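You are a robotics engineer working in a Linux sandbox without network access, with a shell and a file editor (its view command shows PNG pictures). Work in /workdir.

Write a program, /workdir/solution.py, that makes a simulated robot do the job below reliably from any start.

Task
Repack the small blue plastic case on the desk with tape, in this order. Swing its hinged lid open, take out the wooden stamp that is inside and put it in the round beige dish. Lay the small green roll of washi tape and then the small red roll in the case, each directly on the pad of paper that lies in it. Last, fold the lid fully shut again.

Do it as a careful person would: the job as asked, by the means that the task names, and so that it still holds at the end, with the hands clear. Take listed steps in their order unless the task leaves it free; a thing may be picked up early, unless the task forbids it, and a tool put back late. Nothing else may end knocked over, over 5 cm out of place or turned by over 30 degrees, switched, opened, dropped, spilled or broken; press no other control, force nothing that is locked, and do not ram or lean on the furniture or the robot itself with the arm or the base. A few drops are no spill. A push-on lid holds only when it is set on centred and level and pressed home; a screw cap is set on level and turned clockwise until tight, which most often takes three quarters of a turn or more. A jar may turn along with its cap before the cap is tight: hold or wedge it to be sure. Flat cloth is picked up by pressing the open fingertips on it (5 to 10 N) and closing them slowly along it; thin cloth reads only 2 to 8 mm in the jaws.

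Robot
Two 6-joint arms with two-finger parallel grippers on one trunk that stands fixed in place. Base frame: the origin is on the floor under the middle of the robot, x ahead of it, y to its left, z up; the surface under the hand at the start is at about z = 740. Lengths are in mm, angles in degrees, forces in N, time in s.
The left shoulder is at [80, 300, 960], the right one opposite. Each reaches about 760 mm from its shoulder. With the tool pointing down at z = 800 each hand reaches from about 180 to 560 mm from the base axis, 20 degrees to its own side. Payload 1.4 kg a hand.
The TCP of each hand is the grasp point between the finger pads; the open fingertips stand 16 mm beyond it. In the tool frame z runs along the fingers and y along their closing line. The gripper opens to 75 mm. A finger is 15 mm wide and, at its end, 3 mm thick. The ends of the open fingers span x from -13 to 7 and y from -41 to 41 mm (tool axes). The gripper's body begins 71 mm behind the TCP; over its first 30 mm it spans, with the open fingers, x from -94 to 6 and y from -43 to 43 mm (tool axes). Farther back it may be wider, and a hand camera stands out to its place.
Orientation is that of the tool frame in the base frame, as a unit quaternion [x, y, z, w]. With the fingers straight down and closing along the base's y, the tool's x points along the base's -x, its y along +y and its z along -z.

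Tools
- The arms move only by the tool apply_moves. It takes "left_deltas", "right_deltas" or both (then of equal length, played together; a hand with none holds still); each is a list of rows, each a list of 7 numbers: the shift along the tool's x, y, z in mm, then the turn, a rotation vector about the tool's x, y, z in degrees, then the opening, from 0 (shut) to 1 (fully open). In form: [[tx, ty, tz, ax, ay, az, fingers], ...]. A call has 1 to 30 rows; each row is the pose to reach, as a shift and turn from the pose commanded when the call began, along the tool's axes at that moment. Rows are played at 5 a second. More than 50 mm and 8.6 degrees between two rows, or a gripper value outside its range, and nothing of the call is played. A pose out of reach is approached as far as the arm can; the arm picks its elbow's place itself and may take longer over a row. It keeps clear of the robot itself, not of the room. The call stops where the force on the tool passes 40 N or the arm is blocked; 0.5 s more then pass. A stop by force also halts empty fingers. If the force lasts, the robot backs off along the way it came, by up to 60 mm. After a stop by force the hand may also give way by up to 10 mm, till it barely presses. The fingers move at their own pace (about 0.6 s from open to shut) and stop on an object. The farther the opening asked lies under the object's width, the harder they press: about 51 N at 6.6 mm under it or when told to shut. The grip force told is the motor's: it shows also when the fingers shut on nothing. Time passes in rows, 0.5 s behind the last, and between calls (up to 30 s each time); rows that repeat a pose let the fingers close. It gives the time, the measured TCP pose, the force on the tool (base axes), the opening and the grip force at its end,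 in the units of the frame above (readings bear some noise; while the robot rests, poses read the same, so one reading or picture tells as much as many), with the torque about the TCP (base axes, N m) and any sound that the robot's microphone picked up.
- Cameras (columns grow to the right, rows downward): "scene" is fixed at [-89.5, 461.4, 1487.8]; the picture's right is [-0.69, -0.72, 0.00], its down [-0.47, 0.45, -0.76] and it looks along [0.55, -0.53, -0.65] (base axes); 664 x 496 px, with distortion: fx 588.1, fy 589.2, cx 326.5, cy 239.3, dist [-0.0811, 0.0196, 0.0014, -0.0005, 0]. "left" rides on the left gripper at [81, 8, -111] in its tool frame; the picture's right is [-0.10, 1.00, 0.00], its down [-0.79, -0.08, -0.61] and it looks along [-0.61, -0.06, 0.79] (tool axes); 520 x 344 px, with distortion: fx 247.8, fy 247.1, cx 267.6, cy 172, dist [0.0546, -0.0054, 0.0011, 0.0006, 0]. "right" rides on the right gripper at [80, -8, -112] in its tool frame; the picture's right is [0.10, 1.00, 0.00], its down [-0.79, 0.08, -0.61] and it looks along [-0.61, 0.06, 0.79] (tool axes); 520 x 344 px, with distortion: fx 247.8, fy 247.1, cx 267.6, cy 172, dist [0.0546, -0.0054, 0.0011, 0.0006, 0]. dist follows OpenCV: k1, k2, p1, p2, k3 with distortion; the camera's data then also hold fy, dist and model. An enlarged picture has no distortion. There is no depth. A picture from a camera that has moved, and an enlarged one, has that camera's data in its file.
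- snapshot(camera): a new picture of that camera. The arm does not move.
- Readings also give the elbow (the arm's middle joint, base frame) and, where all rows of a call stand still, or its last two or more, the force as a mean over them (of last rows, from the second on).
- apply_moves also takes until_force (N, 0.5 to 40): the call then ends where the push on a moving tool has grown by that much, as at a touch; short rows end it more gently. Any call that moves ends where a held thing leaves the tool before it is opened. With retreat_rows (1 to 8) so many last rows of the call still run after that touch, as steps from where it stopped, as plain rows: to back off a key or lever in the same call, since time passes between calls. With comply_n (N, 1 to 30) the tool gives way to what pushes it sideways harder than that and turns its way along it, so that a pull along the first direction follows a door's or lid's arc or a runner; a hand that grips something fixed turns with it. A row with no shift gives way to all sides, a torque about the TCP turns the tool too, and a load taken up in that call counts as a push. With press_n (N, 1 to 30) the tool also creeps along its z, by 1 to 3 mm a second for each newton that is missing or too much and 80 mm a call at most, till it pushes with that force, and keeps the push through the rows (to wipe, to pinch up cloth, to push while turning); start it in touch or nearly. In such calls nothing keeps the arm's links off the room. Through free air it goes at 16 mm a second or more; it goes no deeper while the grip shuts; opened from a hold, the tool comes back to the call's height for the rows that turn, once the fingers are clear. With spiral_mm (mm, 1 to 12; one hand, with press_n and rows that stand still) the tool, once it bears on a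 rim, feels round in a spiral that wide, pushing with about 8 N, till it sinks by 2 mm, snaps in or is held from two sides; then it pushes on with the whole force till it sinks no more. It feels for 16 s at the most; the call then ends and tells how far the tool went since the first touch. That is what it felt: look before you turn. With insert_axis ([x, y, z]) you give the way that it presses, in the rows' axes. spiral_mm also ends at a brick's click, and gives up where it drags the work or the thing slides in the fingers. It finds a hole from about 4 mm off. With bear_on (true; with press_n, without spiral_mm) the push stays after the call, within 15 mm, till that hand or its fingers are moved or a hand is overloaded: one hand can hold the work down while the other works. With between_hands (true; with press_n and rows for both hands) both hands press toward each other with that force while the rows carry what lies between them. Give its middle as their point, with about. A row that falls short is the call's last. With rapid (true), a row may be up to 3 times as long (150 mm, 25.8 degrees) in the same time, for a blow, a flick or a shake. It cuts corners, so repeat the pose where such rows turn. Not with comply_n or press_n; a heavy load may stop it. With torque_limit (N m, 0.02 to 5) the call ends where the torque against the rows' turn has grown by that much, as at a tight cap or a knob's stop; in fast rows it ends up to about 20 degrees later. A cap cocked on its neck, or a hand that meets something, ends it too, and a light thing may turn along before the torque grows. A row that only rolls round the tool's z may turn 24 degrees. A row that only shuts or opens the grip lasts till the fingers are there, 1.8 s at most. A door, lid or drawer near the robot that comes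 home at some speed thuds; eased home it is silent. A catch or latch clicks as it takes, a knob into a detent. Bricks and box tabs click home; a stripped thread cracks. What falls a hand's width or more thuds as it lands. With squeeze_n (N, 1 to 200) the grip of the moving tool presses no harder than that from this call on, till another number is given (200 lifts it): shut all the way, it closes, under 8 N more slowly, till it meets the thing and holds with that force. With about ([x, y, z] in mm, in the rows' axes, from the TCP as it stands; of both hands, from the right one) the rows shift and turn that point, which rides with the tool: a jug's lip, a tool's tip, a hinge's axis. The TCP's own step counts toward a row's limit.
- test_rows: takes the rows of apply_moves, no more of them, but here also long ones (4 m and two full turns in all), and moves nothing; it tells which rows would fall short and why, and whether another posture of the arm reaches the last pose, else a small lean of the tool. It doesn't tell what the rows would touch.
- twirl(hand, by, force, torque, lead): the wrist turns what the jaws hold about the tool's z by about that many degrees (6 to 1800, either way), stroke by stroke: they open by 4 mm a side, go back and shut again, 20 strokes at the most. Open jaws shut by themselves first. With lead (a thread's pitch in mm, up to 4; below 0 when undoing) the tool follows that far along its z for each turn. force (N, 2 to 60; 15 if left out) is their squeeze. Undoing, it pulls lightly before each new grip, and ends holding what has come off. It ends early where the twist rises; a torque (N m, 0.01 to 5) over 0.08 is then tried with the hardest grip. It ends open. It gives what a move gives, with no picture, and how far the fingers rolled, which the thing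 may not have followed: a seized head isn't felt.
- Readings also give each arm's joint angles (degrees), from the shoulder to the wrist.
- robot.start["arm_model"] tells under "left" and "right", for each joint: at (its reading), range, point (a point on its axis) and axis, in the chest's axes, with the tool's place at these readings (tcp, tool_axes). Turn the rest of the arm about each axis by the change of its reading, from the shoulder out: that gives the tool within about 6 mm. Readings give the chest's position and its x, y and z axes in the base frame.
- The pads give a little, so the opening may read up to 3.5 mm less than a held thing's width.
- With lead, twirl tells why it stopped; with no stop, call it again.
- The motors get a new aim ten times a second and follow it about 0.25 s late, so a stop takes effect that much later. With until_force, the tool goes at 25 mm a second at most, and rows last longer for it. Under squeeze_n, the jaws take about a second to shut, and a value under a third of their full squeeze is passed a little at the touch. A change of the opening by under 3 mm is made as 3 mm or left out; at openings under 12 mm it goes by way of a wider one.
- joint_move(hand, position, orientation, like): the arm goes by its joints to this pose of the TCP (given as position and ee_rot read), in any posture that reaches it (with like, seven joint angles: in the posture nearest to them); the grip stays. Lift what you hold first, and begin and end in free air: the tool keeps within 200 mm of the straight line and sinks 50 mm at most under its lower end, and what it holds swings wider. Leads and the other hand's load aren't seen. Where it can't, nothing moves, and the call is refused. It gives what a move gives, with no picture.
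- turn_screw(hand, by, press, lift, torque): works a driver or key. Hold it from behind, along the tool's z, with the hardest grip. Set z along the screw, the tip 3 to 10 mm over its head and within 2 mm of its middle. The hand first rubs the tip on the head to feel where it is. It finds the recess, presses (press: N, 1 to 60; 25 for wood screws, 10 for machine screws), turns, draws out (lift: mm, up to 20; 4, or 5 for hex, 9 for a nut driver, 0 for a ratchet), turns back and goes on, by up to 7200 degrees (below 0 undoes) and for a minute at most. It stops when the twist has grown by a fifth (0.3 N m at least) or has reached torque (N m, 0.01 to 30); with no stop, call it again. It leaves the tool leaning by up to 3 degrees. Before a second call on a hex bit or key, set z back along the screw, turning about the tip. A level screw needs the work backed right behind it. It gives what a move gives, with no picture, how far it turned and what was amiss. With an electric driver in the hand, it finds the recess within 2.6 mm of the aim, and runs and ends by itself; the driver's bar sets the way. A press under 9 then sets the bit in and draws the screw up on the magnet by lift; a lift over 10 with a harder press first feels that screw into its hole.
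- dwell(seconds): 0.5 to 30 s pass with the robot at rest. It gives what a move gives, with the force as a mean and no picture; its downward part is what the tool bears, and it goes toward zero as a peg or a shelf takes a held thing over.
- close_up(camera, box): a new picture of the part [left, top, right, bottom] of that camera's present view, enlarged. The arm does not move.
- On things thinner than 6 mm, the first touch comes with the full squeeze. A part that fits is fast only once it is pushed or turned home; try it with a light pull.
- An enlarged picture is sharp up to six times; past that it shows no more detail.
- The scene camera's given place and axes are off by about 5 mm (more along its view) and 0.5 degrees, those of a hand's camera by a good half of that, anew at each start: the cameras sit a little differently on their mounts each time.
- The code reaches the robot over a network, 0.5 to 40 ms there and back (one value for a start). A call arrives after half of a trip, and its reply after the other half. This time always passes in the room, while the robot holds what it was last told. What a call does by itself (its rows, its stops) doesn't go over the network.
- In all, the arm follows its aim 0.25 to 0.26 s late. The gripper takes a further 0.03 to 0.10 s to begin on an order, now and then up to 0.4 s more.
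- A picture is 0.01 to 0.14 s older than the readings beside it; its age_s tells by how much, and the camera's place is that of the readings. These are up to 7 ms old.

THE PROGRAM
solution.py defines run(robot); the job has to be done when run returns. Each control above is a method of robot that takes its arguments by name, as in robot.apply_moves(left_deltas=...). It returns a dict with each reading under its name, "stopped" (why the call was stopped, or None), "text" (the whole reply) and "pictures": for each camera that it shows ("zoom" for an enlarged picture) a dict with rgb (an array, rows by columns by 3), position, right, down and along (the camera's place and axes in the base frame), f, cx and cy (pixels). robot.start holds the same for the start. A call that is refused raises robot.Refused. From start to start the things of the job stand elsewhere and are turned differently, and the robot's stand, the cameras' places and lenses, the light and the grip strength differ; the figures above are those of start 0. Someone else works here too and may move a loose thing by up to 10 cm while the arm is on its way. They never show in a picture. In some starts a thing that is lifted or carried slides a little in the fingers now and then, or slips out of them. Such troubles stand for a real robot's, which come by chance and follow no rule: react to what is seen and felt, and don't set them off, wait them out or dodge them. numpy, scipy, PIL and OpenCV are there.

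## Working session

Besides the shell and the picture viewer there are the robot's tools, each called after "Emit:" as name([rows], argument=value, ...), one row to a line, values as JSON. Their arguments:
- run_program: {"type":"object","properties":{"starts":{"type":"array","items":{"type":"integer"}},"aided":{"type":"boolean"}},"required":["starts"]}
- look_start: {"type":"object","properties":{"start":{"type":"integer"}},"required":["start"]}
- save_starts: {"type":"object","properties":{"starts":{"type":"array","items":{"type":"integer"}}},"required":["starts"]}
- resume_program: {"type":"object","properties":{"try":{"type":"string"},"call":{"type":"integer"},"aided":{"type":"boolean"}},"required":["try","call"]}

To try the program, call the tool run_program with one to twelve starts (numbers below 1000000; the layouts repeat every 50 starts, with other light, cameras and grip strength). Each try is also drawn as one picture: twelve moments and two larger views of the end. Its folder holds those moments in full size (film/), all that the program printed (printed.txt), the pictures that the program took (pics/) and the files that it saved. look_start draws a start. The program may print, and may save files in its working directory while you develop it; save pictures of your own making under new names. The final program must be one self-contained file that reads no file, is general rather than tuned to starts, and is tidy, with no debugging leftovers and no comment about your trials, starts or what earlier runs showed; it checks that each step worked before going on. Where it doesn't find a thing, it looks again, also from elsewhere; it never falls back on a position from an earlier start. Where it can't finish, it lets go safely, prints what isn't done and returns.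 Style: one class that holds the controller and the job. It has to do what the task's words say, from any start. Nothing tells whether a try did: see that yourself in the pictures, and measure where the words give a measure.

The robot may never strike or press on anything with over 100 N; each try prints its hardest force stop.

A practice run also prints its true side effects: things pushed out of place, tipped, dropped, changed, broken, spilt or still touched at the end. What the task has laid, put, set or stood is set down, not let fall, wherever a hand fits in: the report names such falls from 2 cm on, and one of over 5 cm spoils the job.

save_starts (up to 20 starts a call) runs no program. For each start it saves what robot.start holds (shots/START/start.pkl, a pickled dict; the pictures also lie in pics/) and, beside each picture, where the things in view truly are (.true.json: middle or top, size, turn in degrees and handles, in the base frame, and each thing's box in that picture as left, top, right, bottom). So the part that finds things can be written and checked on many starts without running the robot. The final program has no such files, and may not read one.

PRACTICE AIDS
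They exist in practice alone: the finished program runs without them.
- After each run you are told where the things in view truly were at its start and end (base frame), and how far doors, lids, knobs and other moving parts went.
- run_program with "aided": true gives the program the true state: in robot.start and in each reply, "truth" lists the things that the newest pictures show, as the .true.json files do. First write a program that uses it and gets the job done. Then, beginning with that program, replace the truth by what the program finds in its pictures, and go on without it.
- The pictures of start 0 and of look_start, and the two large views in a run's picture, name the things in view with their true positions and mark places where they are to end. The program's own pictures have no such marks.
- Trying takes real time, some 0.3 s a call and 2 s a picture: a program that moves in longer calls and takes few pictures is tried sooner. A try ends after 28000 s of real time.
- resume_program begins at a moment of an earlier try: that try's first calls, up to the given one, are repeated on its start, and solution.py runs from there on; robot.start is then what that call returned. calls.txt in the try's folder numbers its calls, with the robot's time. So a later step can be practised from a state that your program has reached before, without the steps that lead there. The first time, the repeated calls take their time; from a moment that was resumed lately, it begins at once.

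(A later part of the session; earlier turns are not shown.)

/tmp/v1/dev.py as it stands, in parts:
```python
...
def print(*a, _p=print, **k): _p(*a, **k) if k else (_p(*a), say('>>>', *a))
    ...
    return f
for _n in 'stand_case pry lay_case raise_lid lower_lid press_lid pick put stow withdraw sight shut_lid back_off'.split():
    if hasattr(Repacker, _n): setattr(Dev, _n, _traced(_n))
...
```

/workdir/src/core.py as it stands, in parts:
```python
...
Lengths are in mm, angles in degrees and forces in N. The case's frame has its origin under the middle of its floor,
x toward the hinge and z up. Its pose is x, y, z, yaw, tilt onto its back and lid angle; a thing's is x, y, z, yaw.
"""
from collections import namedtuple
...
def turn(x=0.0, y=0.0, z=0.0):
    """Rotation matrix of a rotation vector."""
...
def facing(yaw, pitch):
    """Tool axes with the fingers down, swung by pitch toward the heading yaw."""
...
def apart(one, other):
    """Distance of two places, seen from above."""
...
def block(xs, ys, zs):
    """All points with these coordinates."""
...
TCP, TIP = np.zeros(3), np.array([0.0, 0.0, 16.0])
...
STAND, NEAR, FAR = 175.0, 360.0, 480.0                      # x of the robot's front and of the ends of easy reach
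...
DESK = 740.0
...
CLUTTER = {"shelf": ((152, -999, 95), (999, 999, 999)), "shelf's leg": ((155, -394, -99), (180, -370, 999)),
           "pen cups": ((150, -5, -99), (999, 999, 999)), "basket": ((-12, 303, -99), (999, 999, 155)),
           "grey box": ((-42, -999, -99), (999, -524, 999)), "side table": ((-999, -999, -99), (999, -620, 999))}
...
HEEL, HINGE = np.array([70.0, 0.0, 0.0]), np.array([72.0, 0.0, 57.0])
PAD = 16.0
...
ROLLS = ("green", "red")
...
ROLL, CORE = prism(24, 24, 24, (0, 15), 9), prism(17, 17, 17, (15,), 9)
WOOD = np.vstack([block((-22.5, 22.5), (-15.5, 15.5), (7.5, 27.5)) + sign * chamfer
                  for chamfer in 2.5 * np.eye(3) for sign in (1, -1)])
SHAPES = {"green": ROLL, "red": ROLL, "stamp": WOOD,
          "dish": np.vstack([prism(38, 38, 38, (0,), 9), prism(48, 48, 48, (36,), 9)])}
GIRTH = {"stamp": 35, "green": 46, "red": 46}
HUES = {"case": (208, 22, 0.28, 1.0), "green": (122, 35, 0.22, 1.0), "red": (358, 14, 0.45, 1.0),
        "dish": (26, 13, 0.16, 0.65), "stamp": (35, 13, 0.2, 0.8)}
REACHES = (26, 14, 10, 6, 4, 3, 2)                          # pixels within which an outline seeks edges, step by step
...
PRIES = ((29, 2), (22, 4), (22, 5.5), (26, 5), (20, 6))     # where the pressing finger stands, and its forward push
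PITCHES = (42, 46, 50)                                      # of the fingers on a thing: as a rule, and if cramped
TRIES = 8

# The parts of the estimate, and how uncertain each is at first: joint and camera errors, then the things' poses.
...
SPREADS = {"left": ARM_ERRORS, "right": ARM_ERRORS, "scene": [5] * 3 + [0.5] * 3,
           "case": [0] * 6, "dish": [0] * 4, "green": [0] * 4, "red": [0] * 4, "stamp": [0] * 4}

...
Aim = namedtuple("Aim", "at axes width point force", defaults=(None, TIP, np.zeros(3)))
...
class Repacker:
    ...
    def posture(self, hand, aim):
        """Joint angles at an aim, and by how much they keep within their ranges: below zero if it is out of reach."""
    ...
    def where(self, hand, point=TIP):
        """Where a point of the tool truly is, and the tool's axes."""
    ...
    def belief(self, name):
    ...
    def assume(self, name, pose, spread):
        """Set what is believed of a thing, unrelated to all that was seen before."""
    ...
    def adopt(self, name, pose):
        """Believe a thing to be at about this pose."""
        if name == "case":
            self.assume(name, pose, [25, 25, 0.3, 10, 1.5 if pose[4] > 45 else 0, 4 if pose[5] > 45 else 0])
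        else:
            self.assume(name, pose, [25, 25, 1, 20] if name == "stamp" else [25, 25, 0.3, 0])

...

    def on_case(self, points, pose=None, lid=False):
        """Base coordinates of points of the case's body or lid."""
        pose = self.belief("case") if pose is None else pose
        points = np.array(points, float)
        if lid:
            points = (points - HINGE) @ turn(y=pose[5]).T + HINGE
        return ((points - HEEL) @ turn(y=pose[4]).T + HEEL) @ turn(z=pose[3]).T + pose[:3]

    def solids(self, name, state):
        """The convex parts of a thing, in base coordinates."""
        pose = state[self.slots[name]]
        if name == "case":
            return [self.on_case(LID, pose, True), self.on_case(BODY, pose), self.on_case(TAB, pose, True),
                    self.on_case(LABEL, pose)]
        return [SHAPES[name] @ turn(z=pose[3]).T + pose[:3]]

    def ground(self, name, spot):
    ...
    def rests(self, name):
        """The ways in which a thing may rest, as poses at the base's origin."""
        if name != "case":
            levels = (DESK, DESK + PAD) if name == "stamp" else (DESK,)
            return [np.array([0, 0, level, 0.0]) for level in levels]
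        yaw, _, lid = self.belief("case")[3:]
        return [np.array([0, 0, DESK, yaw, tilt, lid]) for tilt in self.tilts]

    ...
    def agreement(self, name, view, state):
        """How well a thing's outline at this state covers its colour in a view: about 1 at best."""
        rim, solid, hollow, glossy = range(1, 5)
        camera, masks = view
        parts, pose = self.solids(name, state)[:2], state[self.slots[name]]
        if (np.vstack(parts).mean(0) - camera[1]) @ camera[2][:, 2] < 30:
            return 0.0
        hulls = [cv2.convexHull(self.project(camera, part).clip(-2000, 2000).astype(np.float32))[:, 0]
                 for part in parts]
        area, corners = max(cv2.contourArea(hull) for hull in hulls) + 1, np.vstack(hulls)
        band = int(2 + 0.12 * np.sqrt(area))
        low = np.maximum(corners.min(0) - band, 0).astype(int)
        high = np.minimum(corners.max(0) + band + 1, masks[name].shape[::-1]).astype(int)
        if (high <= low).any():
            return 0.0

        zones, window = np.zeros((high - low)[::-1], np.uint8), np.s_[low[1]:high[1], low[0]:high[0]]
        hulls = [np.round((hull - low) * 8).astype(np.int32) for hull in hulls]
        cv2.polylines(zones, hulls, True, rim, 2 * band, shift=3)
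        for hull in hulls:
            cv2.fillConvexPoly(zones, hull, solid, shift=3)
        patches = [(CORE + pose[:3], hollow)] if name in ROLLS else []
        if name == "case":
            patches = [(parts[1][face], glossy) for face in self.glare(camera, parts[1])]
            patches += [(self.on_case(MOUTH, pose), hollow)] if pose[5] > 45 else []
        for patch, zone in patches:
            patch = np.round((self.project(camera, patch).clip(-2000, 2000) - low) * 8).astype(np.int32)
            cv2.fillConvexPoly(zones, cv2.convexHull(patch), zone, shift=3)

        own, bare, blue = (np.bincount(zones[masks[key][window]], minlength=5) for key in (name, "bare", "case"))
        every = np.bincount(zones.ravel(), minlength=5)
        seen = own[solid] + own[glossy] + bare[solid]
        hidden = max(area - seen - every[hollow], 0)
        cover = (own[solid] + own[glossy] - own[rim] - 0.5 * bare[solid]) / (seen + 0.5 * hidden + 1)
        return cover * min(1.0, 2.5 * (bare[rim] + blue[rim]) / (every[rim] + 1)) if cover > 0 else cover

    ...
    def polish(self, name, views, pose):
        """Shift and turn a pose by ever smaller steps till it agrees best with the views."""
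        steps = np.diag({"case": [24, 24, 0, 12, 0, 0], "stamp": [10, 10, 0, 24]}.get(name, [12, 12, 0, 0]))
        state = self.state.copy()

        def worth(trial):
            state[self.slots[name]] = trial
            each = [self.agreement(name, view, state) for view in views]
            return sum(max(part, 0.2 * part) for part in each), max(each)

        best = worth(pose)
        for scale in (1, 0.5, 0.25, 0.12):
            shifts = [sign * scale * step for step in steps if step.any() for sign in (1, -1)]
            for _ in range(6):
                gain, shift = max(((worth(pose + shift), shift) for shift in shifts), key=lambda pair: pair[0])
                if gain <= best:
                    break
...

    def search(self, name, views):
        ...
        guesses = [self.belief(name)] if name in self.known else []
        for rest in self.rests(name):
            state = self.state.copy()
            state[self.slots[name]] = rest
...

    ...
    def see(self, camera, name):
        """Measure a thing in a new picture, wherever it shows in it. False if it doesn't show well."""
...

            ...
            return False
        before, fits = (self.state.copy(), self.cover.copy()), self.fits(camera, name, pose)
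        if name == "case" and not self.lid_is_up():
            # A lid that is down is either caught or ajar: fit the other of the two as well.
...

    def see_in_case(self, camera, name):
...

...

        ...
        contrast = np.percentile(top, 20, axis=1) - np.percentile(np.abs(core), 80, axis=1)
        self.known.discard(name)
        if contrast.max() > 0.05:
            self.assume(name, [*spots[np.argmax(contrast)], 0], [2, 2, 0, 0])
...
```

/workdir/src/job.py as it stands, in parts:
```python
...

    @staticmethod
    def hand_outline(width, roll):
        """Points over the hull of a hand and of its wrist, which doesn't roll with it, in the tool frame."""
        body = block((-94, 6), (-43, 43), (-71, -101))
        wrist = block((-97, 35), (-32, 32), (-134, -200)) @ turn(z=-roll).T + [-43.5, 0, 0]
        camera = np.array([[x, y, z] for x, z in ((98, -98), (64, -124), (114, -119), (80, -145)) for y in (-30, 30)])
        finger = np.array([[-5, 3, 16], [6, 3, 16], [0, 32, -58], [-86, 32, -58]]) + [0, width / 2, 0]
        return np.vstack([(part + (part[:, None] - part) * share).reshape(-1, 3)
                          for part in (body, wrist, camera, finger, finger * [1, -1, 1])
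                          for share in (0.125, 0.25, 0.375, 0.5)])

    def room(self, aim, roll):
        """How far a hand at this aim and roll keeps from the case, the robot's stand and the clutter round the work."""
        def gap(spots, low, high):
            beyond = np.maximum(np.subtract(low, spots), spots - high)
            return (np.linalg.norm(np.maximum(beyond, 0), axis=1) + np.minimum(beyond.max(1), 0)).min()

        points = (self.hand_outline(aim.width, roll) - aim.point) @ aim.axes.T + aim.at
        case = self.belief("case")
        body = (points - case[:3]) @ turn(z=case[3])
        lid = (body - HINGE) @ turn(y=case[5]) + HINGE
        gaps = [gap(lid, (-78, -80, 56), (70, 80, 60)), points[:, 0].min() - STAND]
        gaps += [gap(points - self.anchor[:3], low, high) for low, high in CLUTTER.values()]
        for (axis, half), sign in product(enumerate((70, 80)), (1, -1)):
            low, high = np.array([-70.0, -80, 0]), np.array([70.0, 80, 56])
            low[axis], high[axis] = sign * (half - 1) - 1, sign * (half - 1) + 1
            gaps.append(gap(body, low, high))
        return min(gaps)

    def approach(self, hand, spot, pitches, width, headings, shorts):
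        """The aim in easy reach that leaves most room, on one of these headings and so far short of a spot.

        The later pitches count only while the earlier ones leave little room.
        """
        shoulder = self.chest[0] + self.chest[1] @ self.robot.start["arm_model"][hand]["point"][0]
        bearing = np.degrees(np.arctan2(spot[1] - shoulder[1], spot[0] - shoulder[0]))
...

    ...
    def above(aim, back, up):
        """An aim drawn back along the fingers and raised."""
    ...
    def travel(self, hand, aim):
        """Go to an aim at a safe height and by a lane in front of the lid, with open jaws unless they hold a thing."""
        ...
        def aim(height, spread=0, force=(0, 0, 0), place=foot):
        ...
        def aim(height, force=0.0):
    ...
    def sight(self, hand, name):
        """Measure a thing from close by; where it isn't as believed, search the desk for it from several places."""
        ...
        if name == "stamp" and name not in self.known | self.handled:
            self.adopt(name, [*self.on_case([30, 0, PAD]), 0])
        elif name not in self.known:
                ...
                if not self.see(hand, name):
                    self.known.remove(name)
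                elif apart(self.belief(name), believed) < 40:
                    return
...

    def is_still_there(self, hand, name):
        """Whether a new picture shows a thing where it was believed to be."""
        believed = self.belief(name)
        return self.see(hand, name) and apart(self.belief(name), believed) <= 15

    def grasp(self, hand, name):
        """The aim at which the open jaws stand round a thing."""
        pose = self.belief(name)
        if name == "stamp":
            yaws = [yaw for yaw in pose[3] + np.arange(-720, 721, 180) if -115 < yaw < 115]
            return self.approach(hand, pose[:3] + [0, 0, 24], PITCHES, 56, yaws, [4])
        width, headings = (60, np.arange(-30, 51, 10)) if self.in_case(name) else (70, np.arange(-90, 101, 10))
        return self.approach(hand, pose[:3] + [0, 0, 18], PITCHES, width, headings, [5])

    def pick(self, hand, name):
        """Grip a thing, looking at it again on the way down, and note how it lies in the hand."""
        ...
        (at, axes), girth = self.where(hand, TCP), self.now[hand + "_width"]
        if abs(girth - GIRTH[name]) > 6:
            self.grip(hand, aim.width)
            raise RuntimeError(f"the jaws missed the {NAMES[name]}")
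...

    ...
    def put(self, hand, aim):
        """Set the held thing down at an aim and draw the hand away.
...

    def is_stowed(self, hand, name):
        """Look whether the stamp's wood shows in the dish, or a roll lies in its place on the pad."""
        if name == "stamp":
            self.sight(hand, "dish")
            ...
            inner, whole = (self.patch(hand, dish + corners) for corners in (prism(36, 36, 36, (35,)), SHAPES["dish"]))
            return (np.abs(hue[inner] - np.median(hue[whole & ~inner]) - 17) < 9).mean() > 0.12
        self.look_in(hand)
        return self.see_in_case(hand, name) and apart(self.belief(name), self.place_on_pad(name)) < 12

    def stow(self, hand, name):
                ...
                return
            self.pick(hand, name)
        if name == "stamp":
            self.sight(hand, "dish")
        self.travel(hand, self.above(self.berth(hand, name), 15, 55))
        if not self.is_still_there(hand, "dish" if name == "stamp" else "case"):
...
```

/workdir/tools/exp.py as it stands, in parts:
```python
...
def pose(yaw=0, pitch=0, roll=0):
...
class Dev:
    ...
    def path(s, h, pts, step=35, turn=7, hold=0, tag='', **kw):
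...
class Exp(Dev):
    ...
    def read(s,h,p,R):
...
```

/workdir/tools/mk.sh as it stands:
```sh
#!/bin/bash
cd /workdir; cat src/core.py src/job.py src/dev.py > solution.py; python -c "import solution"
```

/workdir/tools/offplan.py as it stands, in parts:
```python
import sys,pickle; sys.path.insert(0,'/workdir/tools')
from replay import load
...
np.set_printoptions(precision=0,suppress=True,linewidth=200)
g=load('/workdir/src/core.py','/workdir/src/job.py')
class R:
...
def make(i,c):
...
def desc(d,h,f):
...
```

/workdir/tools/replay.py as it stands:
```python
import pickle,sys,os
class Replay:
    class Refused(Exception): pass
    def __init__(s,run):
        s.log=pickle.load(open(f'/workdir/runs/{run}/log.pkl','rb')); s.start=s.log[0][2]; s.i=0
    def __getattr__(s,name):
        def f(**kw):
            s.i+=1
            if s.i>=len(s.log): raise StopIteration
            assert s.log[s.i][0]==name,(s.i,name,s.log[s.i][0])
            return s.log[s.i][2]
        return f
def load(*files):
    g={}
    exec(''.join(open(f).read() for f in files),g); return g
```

```bash
cd /workdir && cp -r src keep/src_052 && python - <<'E'
import re
p='src/job.py'; s=open(p).read()
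a=s.index('    @staticmethod\n    def hand_outline'); b=s.index('    def approach(')
s=s[:a]+'''    @staticmethod
    def hand_outline(width, roll):
        """Points in the tool frame: over the jaws with the space between them, and over the rest of hand and wrist."""
        def filled(*parts):
            return np.vstack([(part + (part[:, None] - part) * share).reshape(-1, 3)
                              for part in parts for share in (0.125, 0.25, 0.375, 0.5)])

        finger = np.array([[-5, 3, 16], [6, 3, 16], [0, 32, -58], [-86, 32, -58]]) + [0, width / 2, 0]
        body = block((-94, 6), (-43, 43), (-71, -101))
        wrist = block((-97, 35), (-32, 32), (-134, -200)) @ turn(z=-roll).T + [-43.5, 0, 0]
        camera = np.array([[x, y, z] for x, z in ((98, -98), (64, -124), (114, -119), (80, -145)) for y in (-30, 30)])
        return filled(np.vstack([finger, finger * [1, -1, 1]])), filled(body, wrist, camera)

    def room(self, aim, roll):
        """How far a hand at this aim and roll keeps from the case, the robot's stand and the clutter round the work."""
        def distance(beyond):
            return np.linalg.norm(np.maximum(beyond, 0), axis=1) + np.minimum(beyond.max(1), 0)

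        def gap(spots, low, high):
            return distance(np.maximum(np.subtract(low, spots), spots - high)).min()

        jaws, others = self.hand_outline(aim.width, roll)
        points = (np.vstack([TCP, jaws, others]) - aim.point) @ aim.axes.T + aim.at
        case = self.belief("case")
        body = (points - case[:3]) @ turn(z=case[3])
        lid = (body - HINGE) @ turn(y=case[5]) + HINGE

        # Below the case's rim, all of the jaws have to keep to the TCP's side of its wall.
        outside = distance(np.abs(body[:, :2]) - [69, 79])
        across = np.where(np.arange(len(points)) <= len(jaws), outside * np.sign(outside[0]), np.abs(outside))
        gaps = [distance(np.c_[across - 1, body[:, 2] - 56]).min(), gap(lid, (-78, -80, 56), (70, 80, 60)),
                points[:, 0].min() - STAND]
        return min(gaps + [gap(points - self.anchor[:3], low, high) for low, high in CLUTTER.values()])

'''+s[b:]
open(p,'w').write(s)
E
cat > tools/nearmap.py <<'E'
import sys; sys.path.insert(0,'/workdir/tools')
from offplan import *
import time
for c in eval(sys.argv[1]):
    d=make(0,c); cx=min(max(480,c[0]-30),c[0]-5); d.assume('case',[cx,c[1],740,0,0,92],[1]*6)
    print('case',c,cx); t=time.time()
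    for dy in (-60,-90,-106,-112,-120,-135):
        row=[]
        for dx in (-100,-80,-50,0,40,65,80,100,120):
            if np.linalg.norm(np.maximum(np.abs([dx,dy])-np.array([58.5,68.5]),0))<11.5+24.5: row.append(' '*14); continue
            d.assume('red',[cx+dx,c[1]+dy,740,0],[1]*4)
            row.append(desc(d,'right',lambda:d.grasp('right','red'))[:-5].replace(' ','').ljust(14) )
        print(dy,'|'.join(row))
    print(time.time()-t)
E
python tools/nearmap.py "[(460,70),(410,-30),(510,70),(510,-30)]"
```

```text
case (460, 70) 455
-60 h20p42r11     |              |              |              |              |              |              |h-10p46r-2    |h0p46r-1      
-90 h30p42r18     |              |              |              |              |              |              |h-10p46r-2    |h0p42r-1      
-106 h40p42r27     |h50p42r15     |h90p42r13     |h90p46r14     |h90p46r13     |h80p50r9      |h70p50r1      |h-20p46r-1    |h0p46r-0      
-112 h40p42r31     |h60p42r20     |h90p42r19     |h90p42r13     |h90p42r12     |h80p50r9      |h70p50r7      |h40p50r-1     |h0p46r0       
-120 h40p42r31     |h40p42r23     |h80p42r24     |h90p42r21     |h80p42r18     |h70p42r11     |h70p50r12     |h50p50r2      |h0p46r0       
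-135 h40p42r31     |h40p42r33     |h60p42r25     |h70p42r25     |h70p42r25     |h60p42r18     |h50p42r13     |h40p50r7      |h20p50r1      
5.51240086555481
case (410, -30) 405
-60 h50p42r-3     |              |              |              |              |              |              |h-10p46r-2    |h0p42r-1      
-90 h60p42r14     |              |              |              |              |              |              |h-10p46r-2    |h0p42r-1      
-106 h70p42r22     |h50p42r15     |h90p42r13     |h90p46r14     |h90p46r13     |h80p50r5      |h70p50r1      |h-10p46r-2    |h0p46r-0      
-112 h70p42r27     |h60p42r20     |h90p42r19     |h90p42r13     |h90p42r12     |h70p50r7      |h70p50r7      |h40p50r-1     |h0p46r-1      
-120 h70p42r34     |h60p42r27     |h80p42r24     |h90p42r21     |h80p42r18     |h70p42r11     |h60p50r8      |h50p50r2      |h0p46r0       
-135 h70p42r44     |h60p42r39     |h60p42r25     |h70p42r25     |h70p42r25     |h60p42r18     |h50p42r13     |h40p50r7      |h0p42r1       
4.565384864807129
case (510, 70) 480
-60 h0p42r17      |              |              |              |              |              |              |h-10p46r-2    |h0p46r-1      
-90 h30p42r18     |              |              |              |              |              |              |h-30p42r-1    |h0p42r-1      
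-106 h40p42r27     |h50p42r15     |h90p42r13     |h90p46r14     |h90p46r13     |h90p46r14     |h80p50r9      |h70p50r1      |h0p46r0       
-112 h40p42r31     |h60p42r20     |h90p42r19     |h90p42r13     |h90p42r12     |h90p42r13     |h80p42r10     |h70p50r7      |h0p46r0       
-120 h40p42r35     |h40p42r23     |h80p42r24     |h90p42r21     |h90p42r20     |h80p42r18     |h80p42r13     |h70p46r11     |h30p46r0      
-135 h40p42r45     |h30p42r24     |h60p42r25     |h70p42r25     |h70p42r25     |h70p42r25     |h70p42r25     |h60p42r14     |h50p50r7      
4.697486639022827
case (510, -30) 480
-60 h0p42r17      |              |              |              |              |              |              |h-10p46r-2    |h0p46r-1      
-90 h30p42r18     |              |              |              |              |              |              |h-10p46r-2    |h0p42r-1      
-106 h30p42r27     |h50p42r15     |h90p42r13     |h90p46r14     |h90p46r13     |h90p46r14     |h80p50r9      |h70p50r1      |h50p46r-0     
-112 h30p42r29     |h60p42r20     |h90p42r19     |h90p42r13     |h90p42r12     |h90p42r13     |h80p42r10     |h70p50r7      |h0p46r-1      
-120 h30p42r33     |h40p42r23     |h80p42r24     |h90p42r21     |h90p42r20     |h80p42r18     |h80p42r11     |h70p50r11     |h30p46r0      
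-135 h20p42r35     |h30p42r24     |h60p42r25     |h70p42r25     |h70p42r25     |h70p42r25     |h70p42r24     |h60p42r14     |h50p50r7      
4.480281591415405
```

```bash
cd /workdir && sed -i 's/gap(lid, (-78, -80, 56), (70, 80, 60))/gap(lid, (-78, -80, 56), (70, 80, 84))/' src/job.py && python tools/nearmap.py "[(460,70),(510,-30)]" && python - <<'E'
import sys; sys.path.insert(0,'/workdir/tools')
from replay import load
import cv2,numpy as np
from scipy.ndimage import gaussian_filter
g=load('/workdir/src/core.py','/workdir/src/job.py')
def hsv(f):
    rgb=cv2.imread(f)[:,:,::-1]
    image = gaussian_filter(rgb.astype(np.float32), (0.7, 0.7, 0)); top, low = image.max(2), image.min(2)
    pale = (top > 0.7 * np.percentile(top, 90)) & (top - low < 0.25 * top) & (top < 252)
    image /= np.median(image[pale],0)+1e-3
    return cv2.cvtColor(image,cv2.COLOR_RGB2HSV)
P='/workdir/runs/052_start38/pics/'
k=520/480
for f,pts in (('111_left',[(608-480,84),(590-480,48),(690-480,45),(700-480,90)]),('159_left',[(718-480,833-720),(718-480,800-720)]),('178_left',[(720-480,1170-1080),(720-480,1138-1080),(720-480,1110-1080),(675-480,1160-1080)]),('100_left',[(238,58),(238,70),(238,110)]),('164_left',[(1200-960,877-720),(1200-960,840-720)])):
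    H=hsv(P+f+'.png'); print(f,[np.round(H[int(v*k),int(u*k)],2).tolist() for u,v in pts])
E
```

```text
case (460, 70) 455
-60 h20p42r11     |              |              |              |              |              |              |              |              
-90 h30p42r18     |              |              |              |              |              |              |              |              
-106 h40p42r27     |h50p42r15     |h90p42r13     |h90p46r14     |h90p46r13     |h80p50r9      |h70p50r1      |              |              
-112 h40p42r31     |h60p42r20     |h90p42r19     |h90p42r13     |h90p42r12     |h80p50r9      |h70p50r7      |h50p50r-3     |              
-120 h40p42r31     |h40p42r23     |h80p42r24     |h90p42r21     |h80p42r18     |h70p42r11     |h70p50r12     |h50p50r2      |              
-135 h40p42r31     |h40p42r33     |h60p42r25     |h70p42r25     |h70p42r25     |h60p42r18     |h50p42r13     |h40p50r7      |              
6.272962331771851
case (510, -30) 480
-60 h0p42r17      |              |              |              |              |              |              |              |              
-90 h30p42r18     |              |              |              |              |              |              |              |              
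-106 h30p42r27     |h50p42r15     |h90p42r13     |h90p46r14     |h90p46r13     |h90p46r13     |h80p50r9      |h70p50r1      |              
-112 h30p42r29     |h60p42r20     |h90p42r19     |h90p42r13     |h90p42r12     |h90p42r12     |h80p42r10     |h70p50r7      |h60p50r-3     
-120 h30p42r33     |h40p42r23     |h80p42r24     |h90p42r21     |h90p42r20     |h80p42r18     |h80p42r11     |h70p50r11     |h60p50r1      
-135 h20p42r35     |h30p42r24     |h60p42r25     |h70p42r25     |h70p42r25     |h70p42r25     |h70p42r24     |h60p42r14     |h50p50r7      
4.882073402404785
111_left [[9.079999923706055, 0.5, 0.9300000071525574], [33.70000076293945, 0.3400000035762787, 0.8899999856948853], [26.540000915527344, 0.36000001430511475, 0.9599999785423279], [26.93000030517578, 0.3499999940395355, 1.0099999904632568]]
159_left [[8.449999809265137, 0.6399999856948853, 0.6000000238418579], [32.689998626708984, 0.5, 0.7699999809265137]]
178_left [[9.5, 0.5299999713897705, 0.8999999761581421], [27.290000915527344, 0.6200000047683716, 0.5199999809265137], [24.229999542236328, 0.20999999344348907, 1.1399999856948853], [23.0, 0.47999998927116394, 0.6499999761581421]]
100_left [[16.549999237060547, 0.5699999928474426, 0.4099999964237213], [33.279998779296875, 0.550000011920929, 0.6800000071525574], [29.239999771118164, 0.49000000953674316, 0.8199999928474426]]
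164_left [[4.570000171661377, 0.550000011920929, 0.5199999809265137], [37.02000045776367, 0.44999998807907104, 0.9700000286102295]]
```

```bash
cd /workdir && python - <<'E'
def sub(p, pairs):
    s=open(p).read()
    for a,b in pairs:
        assert s.count(a)==1,(a,s.count(a)); s=s.replace(a,b)
    open(p,'w').write(s)
sub('src/core.py',[
("""Its pose is x, y, z, yaw, tilt onto its back and lid angle; a thing's is x, y, z, yaw.
""","""Its pose is x, y, z, yaw, tilt onto its back and lid angle; a thing's is x, y, z, yaw,
and the stamp's ends with its roll about its long axis.
"""),
("""SHAPES = {"green": ROLL""","""SOLE = block((-22.5, 22.5), (-15.5, 15.5), (0, 5))
SHAPES = {"green": ROLL"""),
("""GIRTH = {"stamp": 35, "green": 46, "red": 46}
""",""),
(""""stamp": (35, 13, 0.2, 0.8)}""",""""stamp": (35, 13, 0.2, 0.8), "sole": (8, 13, 0.35, 0.85)}"""),
(""""stamp": [0] * 4}""",""""stamp": [0] * 5}"""),
("""[25, 25, 1, 20] if name""","""[25, 25, 1, 20, 0] if name"""),
("""    def on_case(self""","""    def is_tipped(self, name):
        return name == "stamp" and abs(self.belief(name)[4]) > 45

    def on_case(self"""),
("""        return [SHAPES[name] @ turn(z=pose[3]).T + pose[:3]]
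""","""        if name == "stamp":
            corners = np.vstack([WOOD, SOLE]) @ (turn(z=pose[3]) @ turn(x=pose[4])).T
            return np.split(corners + pose[:3] - [*corners.mean(0)[:2], corners[:, 2].min()], [len(WOOD)])
        return [SHAPES[name] + pose[:3]]
"""),
("""        if name != "case":
            levels = (DESK, DESK + PAD) if name == "stamp" else (DESK,)
            return [np.array([0, 0, level, 0.0]) for level in levels]
""","""        if name == "stamp":
            rolls = (0, 90, 180, -90) if name in self.handled else (0,)
            return [np.array([0, 0, level, 0, roll]) for level in (DESK, DESK + PAD) for roll in rolls]
        if name != "case":
            return [np.array([0, 0, DESK, 0])]
"""),
(""""stamp": [10, 10, 0, 24]}""",""""stamp": [10, 10, 0, 24, 0]}"""),
])
sub('src/job.py',[
("""        gaps = [distance(np.c_[across - 1, body[:, 2] - 56]).min(), gap(lid, (-78, -80, 56), (70, 80, 84)),
                points[:, 0].min() - STAND]
""","""        gaps = [distance(np.c_[across - 1, body[:, 2] - 56]).min(), points[:, 0].min() - STAND]

        # The thin lid is taken for a thick one, on whichever of its sides that leaves more room.
        gaps.append(max(gap(lid, (-78, -80, low), (70, 80, low + 28)) for low in (32, 56)))
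"""),
("""self.adopt(name, [*self.on_case([30, 0, PAD]), 0])""","""self.adopt(name, [*self.on_case([30, 0, PAD]), 0, 0])"""),
])
E
python tools/nearmap.py "[(460,70),(510,-30)]"; sed -n '/def agreement/,/def spots/p' src/core.py | head -5; sed -n '/def glare/,/def agreement/p' src/core.py; cat tools/rp.py | head -40; cat tools/replay.py | head -30
```

```text
case (460, 70) 455
-60 h20p42r11     |              |              |              |              |              |              |              |              
-90 h30p42r18     |              |              |              |              |              |              |              |              
-106 h40p42r27     |h50p42r15     |h90p42r13     |h90p46r14     |h90p46r13     |h80p50r9      |h70p50r1      |              |              
-112 h40p42r31     |h60p42r20     |h90p42r19     |h90p42r13     |h90p42r12     |h80p50r9      |h70p50r7      |h50p50r-3     |              
-120 h40p42r31     |h40p42r23     |h80p42r24     |h90p42r21     |h80p42r18     |h70p42r11     |h70p50r12     |h50p50r2      |h10p42r-2     
-135 h40p42r31     |h40p42r33     |h60p42r25     |h70p42r25     |h70p42r25     |h60p42r18     |h50p42r13     |h40p50r7      |h20p50r1      
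5.484467267990112
case (510, -30) 480
-60 h0p42r17      |              |              |              |              |              |              |              |              
-90 h30p42r18     |              |              |              |              |              |              |              |              
-106 h30p42r27     |h50p42r15     |h90p42r13     |h90p46r14     |h90p46r13     |h90p46r13     |h80p50r9      |h70p50r1      |              
-112 h30p42r29     |h60p42r20     |h90p42r19     |h90p42r13     |h90p42r12     |h90p42r12     |h80p42r10     |h70p50r7      |h60p50r-3     
-120 h30p42r33     |h40p42r23     |h80p42r24     |h90p42r21     |h90p42r20     |h80p42r18     |h80p42r11     |h70p50r11     |h60p50r1      
-135 h20p42r35     |h30p42r24     |h60p42r25     |h70p42r25     |h70p42r25     |h70p42r25     |h70p42r24     |h60p42r14     |h50p50r7      
4.826225757598877
    def agreement(self, name, view, state):
        """How well a thing's outline at this state covers its colour in a view: about 1 at best."""
        rim, solid, hollow, glossy = range(1, 5)
        camera, masks = view
        parts, pose = self.solids(name, state)[:2], state[self.slots[name]]
    def glare(camera, body):
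        """The faces of the case's body that are seen at so flat an angle that they may mirror the desk."""
        for face in FACES:
            normal, ray = body[face].mean(0) - body.mean(0), camera[1] - body[face].mean(0)
            if 0 < normal @ ray < 0.36 * np.linalg.norm(normal) * np.linalg.norm(ray):
                yield face

    def agreement(self, name, view, state):
# rp.py run [dir] : replay a run's vision events through the present code; overlays in /tmp/rp/run
import sys,os,shutil,glob; sys.path.insert(0,'/workdir/tools')
from replay import *
def replay(run,g,hook=None,upto=10**9):
    run=os.path.basename(glob.glob(f'/workdir/runs/{run}*')[0]); out='/tmp/rp/'+run
    shutil.rmtree(out,ignore_errors=True); os.makedirs(out); os.chdir(out)
    r=Replay(run); d=g['Dev'](r)
    for name,a,k,n,(j,s,w) in pickle.load(open(f'/workdir/runs/{run}/events.pkl','rb')):
        if n>=upto: break
        r.i=d.robot.n=n; d.robot.log=r.log[:n+1]; d.joints,d.sent,d.width=j,s,w
        d.now=[x[2] for x in r.log[:n+1] if x[0]!='snapshot' and 'left_width' in x[2]][-1]
        if hook is None or not hook(d,name,a,n): getattr(d,name)(*a,**k)
    return d
def code(): return load('/workdir/src/core.py','/workdir/src/job.py','/workdir/src/dev.py')
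if __name__=='__main__':
    g=code()
    for run in sys.argv[1:]:
        replay(run,g); print(run); print(open('out.txt').read())
import pickle,sys,os
class Replay:
    class Refused(Exception): pass
    def __init__(s,run):
        s.log=pickle.load(open(f'/workdir/runs/{run}/log.pkl','rb')); s.start=s.log[0][2]; s.i=0
    def __getattr__(s,name):
        def f(**kw):
            s.i+=1
            if s.i>=len(s.log): raise StopIteration
            assert s.log[s.i][0]==name,(s.i,name,s.log[s.i][0])
            return s.log[s.i][2]
        return f
def load(*files):
    g={}
    exec(''.join(open(f).read() for f in files),g); return g
```

```bash
cd /workdir && grep -h -A1 "err.* w [34][0-9]\.[0-9] 1[0-9]" runs/04[7-9]*/out.txt runs/050*/out.txt | grep -oE " [lr] tcp.* w [34][0-9]\.[0-9] 1[0-9]" | sed -E 's/ ([lr]) tcp.* w ([0-9.]+).*/\1 \2/' | sort | uniq -c | awk '{printf "%s %s x%s; ",$2,$3,$1}'; python - <<'E'
def sub(p, pairs):
    s=open(p).read()
    for a,b in pairs:
        assert s.count(a)==1,(a,s.count(a)); s=s.replace(a,b)
    open(p,'w').write(s)
sub('src/core.py',[
("""        rim, solid, hollow, glossy = range(1, 5)
""","""        rim, solid, hollow, glossy, rubber = range(1, 6)
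"""),
("""        area, corners = max(cv2.contourArea(hull) for hull in hulls) + 1, np.vstack(hulls)
""","""        corners = np.vstack(hulls)
        area = max(map(cv2.contourArea, hulls if name == "case" else [cv2.convexHull(corners)])) + 1
"""),
("""        patches = [(CORE + pose[:3], hollow)] if name in ROLLS else []
        if name == "case":
""","""        patches = [(CORE + pose[:3], hollow)] if name in ROLLS else []
        if name == "stamp":
            wood, sole = (part.mean(0) for part in parts)
            patches = [(parts[0], solid), (parts[1], rubber)][::1 if (sole - wood) @ (camera[1] - sole) > 0 else -1]
        elif name == "case":
"""),
("""        own, bare, blue = (np.bincount(zones[masks[key][window]], minlength=5) for key in (name, "bare", "case"))
        every = np.bincount(zones.ravel(), minlength=5)
        seen = own[solid] + own[glossy] + bare[solid]
        hidden = max(area - seen - every[hollow], 0)
        cover = (own[solid] + own[glossy] - own[rim] - 0.5 * bare[solid]) / (seen + 0.5 * hidden + 1)
""","""        own, bare, blue, red = (np.bincount(zones[masks[key][window]], minlength=6)
                                for key in (name, "bare", "case", "sole"))
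        every = np.bincount(zones.ravel(), minlength=6)
        right, wrong = own[solid] + own[glossy] + red[rubber], bare[solid] + own[rubber]
        hidden = max(area - right - wrong - every[hollow], 0)
        cover = (right - own[rim] - 0.5 * wrong) / (right + wrong + 0.5 * hidden + 1)
"""),
("""        before, fits = (self.state.copy(), self.cover.copy()), self.fits(camera, name, pose)
""","""        if name == "stamp" and abs(pose[4] - self.belief(name)[4]) > 45:
            self.known.discard(name)
        before, fits = (self.state.copy(), self.cover.copy()), self.fits(camera, name, pose)
"""),
("""        for rest in self.rests(name):
""","""        for rest in self.rests(name):
"""),
("""PITCHES = (42, 46, 50)                                      # of the fingers on a thing: as a rule, and if cramped
""","""PITCHES = (42, 46, 50)                                      # of the fingers on a thing: as a rule, and if cramped
NOSE_DOWN = -12                                             # their pitch where they set the stamp on its next face
"""),
])
sub('src/job.py',[
("""        return min(gaps + [gap(""","""        if "dish" in self.known and apart(points[0], self.belief("dish")) > 45:
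            dish = points - self.belief("dish")[:3]
            gaps.append(distance(np.c_[np.hypot(*dish.T[:2]) - 48, dish[:, 2] - 36]).min())
        return min(gaps + [gap("""),
("""keeps from the case, the robot's stand and the clutter round the work.""","""keeps from the case, the dish, the robot's stand and the clutter."""),
("""                    self.known.remove(name)
""","""                    self.known.discard(name)
"""),
("""        \"\"\"Whether a new picture shows a thing where it was believed to be.\"\"\"
        believed = self.belief(name)
        return self.see(hand, name) and apart(self.belief(name), believed) <= 15
""","""        \"\"\"Whether a new picture shows a thing where and how it was believed to lie.\"\"\"
        believed, tipped = self.belief(name), self.is_tipped(name)
        return self.see(hand, name) and apart(self.belief(name), believed) <= 15 and self.is_tipped(name) == tipped
"""),
("""        \"\"\"The aim at which the open jaws stand round a thing.\"\"\"
        pose = self.belief(name)
        if name == "stamp":
            yaws = [yaw for yaw in pose[3] + np.arange(-720, 721, 180) if -115 < yaw < 115]
            return self.approach(hand, pose[:3] + [0, 0, 24], PITCHES, 56, yaws, [4])
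""","""        \"\"\"The aim at which the open jaws stand round a thing; a tipped stamp is taken by its ends.\"\"\"
        pose = self.belief(name)
        if self.is_tipped(name):
            return self.approach(hand, pose[:3] + [0, 0, 24], PITCHES, 66, [(pose[3] + 30) % 180 - 120], [4])
        if name == "stamp":
            yaws = [yaw for yaw in pose[3] + np.arange(-720, 721, 180) if -115 < yaw < 115]
            return self.approach(hand, pose[:3] + [0, 0, 24], PITCHES, 56, yaws, [4])
"""),
("""        if abs(girth - GIRTH[name]) > 6:
""","""        if abs(girth - (46 if name in ROLLS else 49 if self.is_tipped(name) else 36)) > 5:
"""),
("""    def is_stowed(self""","""    def turn_over(self, hand):
        \"\"\"Set the held stamp on the pad with its nose down, so that it swivels between the pads onto its next face.\"\"\"
        case = self.belief("case")
        aim = Aim(self.on_case([-8, 0, PAD + 23]), facing(case[3] - 90, NOSE_DOWN), 66, TCP)
        self.travel(hand, self.above(aim, 0, 70))
        self.put(hand, aim)
        self.adopt("stamp", [*self.on_case([-8, 0, PAD]), case[3], 0])

    def is_stowed(self"""),
("""        \"\"\"Look whether the stamp's wood shows in the dish, or a roll lies in its place on the pad.\"\"\"
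""","""        \"\"\"Look whether the stamp's wood or sole shows in the dish, or a roll lies in its place on the pad.\"\"\"
"""),
("""            return (np.abs(hue[inner] - np.median(hue[whole & ~inner]) - 17) < 9).mean() > 0.12
""","""            tint = hue[inner] - np.median(hue[whole & ~inner])
            return (np.abs(tint - 17) < 9).mean() > 0.12 or (np.abs(tint + 17) < 7).mean() > 0.2
"""),
("""            self.pick(hand, name)
        if name == "stamp":
            self.sight(hand, "dish")
        self.travel(""","""            if name == "stamp" and name not in self.handled:
                self.sight(hand, "dish")
            self.pick(hand, name)
        for _ in range(4):
            if self.is_tipped(name):
                self.turn_over(hand)
                self.pick(hand, name)
        self.travel("""),
])
E
tools/mk.sh; python tools/offplan.py | awk '{print}' | cut -c1-170 | head -50
```

```text
l 35.4 x8; l 35.5 x196; l 35.6 x109; l 35.7 x19; r 43.6 x6; r 43.7 x15; r 43.8 x6; r 43.9 x26; r 44.0 x50; r 44.1 x10; r 44.2 x22; r 44.3 x10; r 44.4 x8; r 44.5 x14; r 44.7 x4; r 44.8 x1; r 44.9 x12; r 45.0 x9; r 45.2 x5; r 45.3 x4; r 45.6 x1; r 46.4 x7; r 46.5 x10; r 46.6 x11; r 46.7 x11; r 46.8 x5; r 46.9 x14; r 47.0 x37; r 47.1 x17; r 47.2 x16; r 47.3 x2; r 47.4 x1; Traceback (most recent call last):
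  File "/workdir/tools/offplan.py", line 20, in <module>
    d.assume('stamp',[c[0]-10+41,c[1],756,0],[1]*4)
    ~~~~~~~~^^^^^^^^^^^^^^^^^^^^^^^^^^^^^^^^^^^^^^^
  File "<string>", line 337, in assume
ValueError: shape mismatch: value array of shape (4,) could not be broadcast to indexing result of shape (5,)
```

```bash
cd /workdir && sed -i "s/d.assume('stamp',\[c\[0\]-10+41,c\[1\],756,0\],\[1\]\*4)/d.assume('stamp',[c[0]-10+41,c[1],756,0,0],[1]*5)/" tools/offplan.py && python - <<'E'
s=open('src/job.py').read()
a='''        self.adopt("stamp", [*self.on_case([-8, 0, PAD]), case[3], 0])
'''
assert a in s
s=s.replace(a,'''        self.known.discard("stamp")
''').replace('''        case = self.belief("case")
        aim = Aim(self.on_case([-8, 0, PAD + 23]), facing(case[3] - 90, NOSE_DOWN), 66, TCP)
''','''        aim = Aim(self.on_case([-8, 0, PAD + 23]), facing(self.belief("case")[3] - 90, NOSE_DOWN), 66, TCP)
''')
open('src/job.py','w').write(s)
s=open('src/dev.py').read()
s=s.replace("pick put stow","pick put turn_over stow")
open('src/dev.py','w').write(s)
E
python tools/offplan.py > /tmp/op.txt; grep -c . /tmp/op.txt; grep -E "NONE|r +[0-8] |r +-" /tmp/op.txt | cut -c1-170; python - <<'E'
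import sys; sys.path.insert(0,'/workdir/tools')
from offplan import *
for c in [(x,y) for x in (410,460,510) for y in (-30,70)]:
    d=make(0,c); cx=min(max(480,c[0]-30),c[0]-5); d.assume('case',[cx,c[1],740,0,0,92],[1]*6)
    out=[]
    for p in (-12,-5):
      for up in (0,70):
        a=g['Aim'](d.on_case([-8,0,39+up]),g['facing'](-90,p),66,g['TCP']); an,m=d.posture('left',a); out.append(f'p{p} up{up} m{m:.0f} r{d.room(a,an[5]):.0f}')
    d.assume('stamp',[cx-8,c[1],756,0,90],[1]*5)
    print(c,out,an,desc(d,'left',lambda:d.grasp('left','stamp')))
E
```

```text
30
0 [410, 20] h   0 p42 r 12 m 61 | h -10 p42 r 32 m 21 | h  40 p42 r 33 m 23 | h  20 p42 r  8 m 63 | h   0 p42 r 20 m 56 | h -10 p42 r 13 m 53
1 [460, 20] h   0 p42 r 12 m 63 | h -10 p42 r 25 m 32 | h  10 p42 r 43 m 22 | h  20 p42 r  8 m 70 | h  10 p42 r 46 m 60 | h -10 p42 r 13 m 56
2 [410, 20] h   0 p42 r 12 m 61 | h -20 p42 r 41 m 38 | h  60 p42 r 24 m 21 | h  20 p42 r  8 m 63 | h  70 p42 r 25 m 55 | h -10 p42 r 13 m 53
3 [460, 20] h   0 p42 r 12 m 63 | h -20 p42 r 47 m 28 | h  10 p42 r 63 m 28 | h  20 p42 r  8 m 70 | h  20 p42 r 53 m 51 | h -10 p42 r 13 m 56
4 [510, -30] h   0 p42 r 12 m 47 | h -20 p42 r 43 m 63 | h   0 p42 r 96 m 42 | h  20 p42 r  8 m 73 | h -10 p42 r 62 m 71 | h -10 p42 r 13 m 60
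5 [460, 70] h   0 p42 r 12 m 66 | h -10 p42 r 25 m 19 | h  60 p42 r 27 m 51 | h  20 p42 r  8 m 68 | h  30 p42 r 23 m 20 | h -10 p42 r 13 m 54
6 [510, -30] h   0 p42 r 12 m 48 | h -20 p42 r 42 m 49 | h  10 p42 r 29 m 67 | h  20 p42 r  8 m 73 | h  10 p42 r 63 m 27 | h -10 p42 r 13 m 60
7 [460, -30] h   0 p42 r 12 m 61 | h   0 p42 r 23 m 16 | h   0 p42 r 76 m 29 | h  20 p42 r  8 m 61 | h   0 p42 r 30 m 66 | h -10 p42 r 13 m 58
8 [460, -30] h   0 p42 r 12 m 61 | h -20 p42 r 29 m 35 | h  10 p42 r 76 m 30 | h  20 p42 r  8 m 61 | h -10 p42 r 58 m 59 | h -10 p42 r 13 m 58
9 [460, 70] h   0 p42 r 12 m 66 | h   0 p42 r 48 m 24 | h  20 p42 r 26 m 64 | h  20 p42 r  8 m 68 | h  30 p42 r 45 m 40 | h -10 p42 r 13 m 54
10 [460, 20] h   0 p42 r 12 m 63 | h -20 p42 r 57 m 34 | h  20 p42 r 29 m 50 | h  20 p42 r  8 m 70 | h   0 p42 r 83 m 51 | h -10 p42 r 13 m 56
11 [460, 20] h   0 p42 r 12 m 63 | h -10 p42 r 56 m 37 | h  10 p42 r 73 m 29 | h  20 p42 r  8 m 70 | h   0 p42 r 28 m 67 | h -10 p42 r 13 m 56
12 [460, 70] h   0 p42 r 12 m 66 | h   0 p42 r 38 m 52 | h  20 p42 r 96 m 39 | h  20 p42 r  8 m 68 | h   0 p42 r 70 m 55 | h -10 p42 r 13 m 54
13 [460, 20] h   0 p42 r 12 m 63 | h -20 p42 r 53 m 39 | h  20 p42 r 69 m 32 | h  20 p42 r  8 m 70 | h -10 p42 r 76 m 49 | h -10 p42 r 13 m 56
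14 [460, 20] h   0 p42 r 12 m 63 | h -10 p42 r 49 m 43 | h  40 p42 r 22 m 17 | h  20 p42 r  8 m 70 | h  10 p42 r 64 m 57 | h -10 p42 r 13 m 56
15 [410, 20] h   0 p42 r 12 m 61 | h -10 p42 r 53 m 31 | h  70 p42 r 37 m 20 | h  20 p42 r  8 m 63 | h  20 p42 r 75 m 35 | h -10 p42 r 13 m 53
16 [460, -30] h   0 p42 r 12 m 61 | h -20 p42 r 44 m 49 | h  10 p42 r 65 m 28 | h  20 p42 r  8 m 61 | h   0 p42 r101 m 35 | h -10 p42 r 13 m 58
17 [460, -30] h   0 p42 r 12 m 61 | h -20 p42 r 47 m 39 | h  70 p42 r 28 m 52 | h  20 p42 r  8 m 61 | h -10 p42 r 40 m 63 | h -10 p42 r 13 m 58
18 [460, 70] h   0 p42 r 12 m 66 | h   0 p42 r 43 m 45 | h  80 p42 r 24 m 54 | h  20 p42 r  8 m 68 | h  10 p42 r 26 m 72 | h -10 p42 r 13 m 54
19 [510, 20] h   0 p42 r 12 m 61 | h -10 p42 r 55 m 46 | h  20 p42 r 72 m 45 | h  20 p42 r  8 m 69 | h   0 p42 r 24 m 63 | h -10 p42 r 13 m 55
20 [510, 20] h   0 p42 r 12 m 61 | h -20 p42 r 59 m 34 | h  50 p42 r 22 m 49 | h  20 p42 r  8 m 69 | h   0 p42 r 21 m 66 | h -10 p42 r 13 m 55
21 [460, -30] h   0 p42 r 12 m 61 | h -10 p42 r 24 m 39 | h   0 p42 r 66 m 26 | h  20 p42 r  8 m 61 | h  60 p46 r 12 m 53 | h -10 p42 r 13 m 58
22 [460, 20] h   0 p42 r 12 m 63 | h -10 p42 r 55 m 38 | h  10 p42 r 28 m 18 | h  20 p42 r  8 m 70 | h  60 p42 r 22 m 60 | h -10 p42 r 13 m 56
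23 [410, 20] h   0 p42 r 12 m 61 | h -50 p42 r 38 m 21 | h  20 p42 r 36 m 38 | h  20 p42 r  8 m 63 | h  10 p42 r 66 m 28 | h -10 p42 r 13 m 53
24 [510, 20] h   0 p42 r 12 m 61 | h  10 p42 r 49 m 30 | h  30 p42 r 22 m 42 | h  20 p42 r  8 m 69 | h  10 p42 r115 m 54 | h -10 p42 r 13 m 55
25 [460, 20] h   0 p42 r 12 m 63 | h -10 p42 r 37 m 31 | h  20 p42 r 52 m 28 | h  20 p42 r  8 m 70 | h  10 p42 r 25 m 66 | h -10 p42 r 13 m 56
26 [460, -30] h   0 p42 r 12 m 61 | h -20 p42 r 25 m 20 | h  10 p42 r 43 m 49 | h  20 p42 r  8 m 61 | h   0 p42 r 64 m 56 | h -10 p42 r 13 m 58
27 [510, 70] h   0 p42 r 12 m 68 | h   0 p42 r 38 m 37 | h  50 p42 r 26 m 53 | h  20 p42 r  8 m 55 | h  20 p42 r103 m 52 | h -10 p42 r 13 m 38
28 [460, 70] h   0 p42 r 12 m 66 | h   0 p42 r 33 m 18 | h  20 p42 r 25 m 63 | h  20 p42 r  8 m 68 | h   0 p42 r 61 m 57 | h -10 p42 r 13 m 54
29 [460, 20] h   0 p42 r 12 m 63 | h -10 p42 r 52 m 45 | h  40 p42 r 22 m 17 | h  20 p42 r  8 m 70 | h  10 p42 r 57 m 57 | h -10 p42 r 13 m 56
(410, -30) ['p-12 up0 m-99 r6', 'p-12 up70 m-99 r17', 'p-5 up0 m15 r10', 'p-5 up70 m-1 r18'] [ 49.  71.  23.  89.  93. -41.] h -90 p42 r  8 m 55
(410, 70) ['p-12 up0 m28 r6', 'p-12 up70 m16 r17', 'p-5 up0 m35 r10', 'p-5 up70 m23 r18'] [ 41.  44.  74.  65.  94. -49.] h -90 p42 r  8 m 50
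(460, -30) ['p-12 up0 m-99 r6', 'p-12 up70 m-99 r17', 'p-5 up0 m-99 r10', 'p-5 up70 m-99 r18'] [ 45.  80.   8.  96.  94. -45.] h -90 p42 r  8 m 54
(460, 70) ['p-12 up0 m19 r6', 'p-12 up70 m6 r17', 'p-5 up0 m27 r10', 'p-5 up70 m15 r18'] [ 37.  55.  55.  73.  94. -53.] h -90 p42 r  8 m 49
(510, -30) ['p-12 up0 m-99 r6', 'p-12 up70 m-99 r17', 'p-5 up0 m-99 r10', 'p-5 up70 m-99 r18'] [ 43.  81.   6.  97.  94. -46.] h -90 p42 r  8 m 53
(510, 70) ['p-12 up0 m11 r6', 'p-12 up70 m-10 r17', 'p-5 up0 m21 r10', 'p-5 up70 m8 r18'] [ 35.  63.  40.  80.  94. -55.] h -90 p42 r  8 m 49
```

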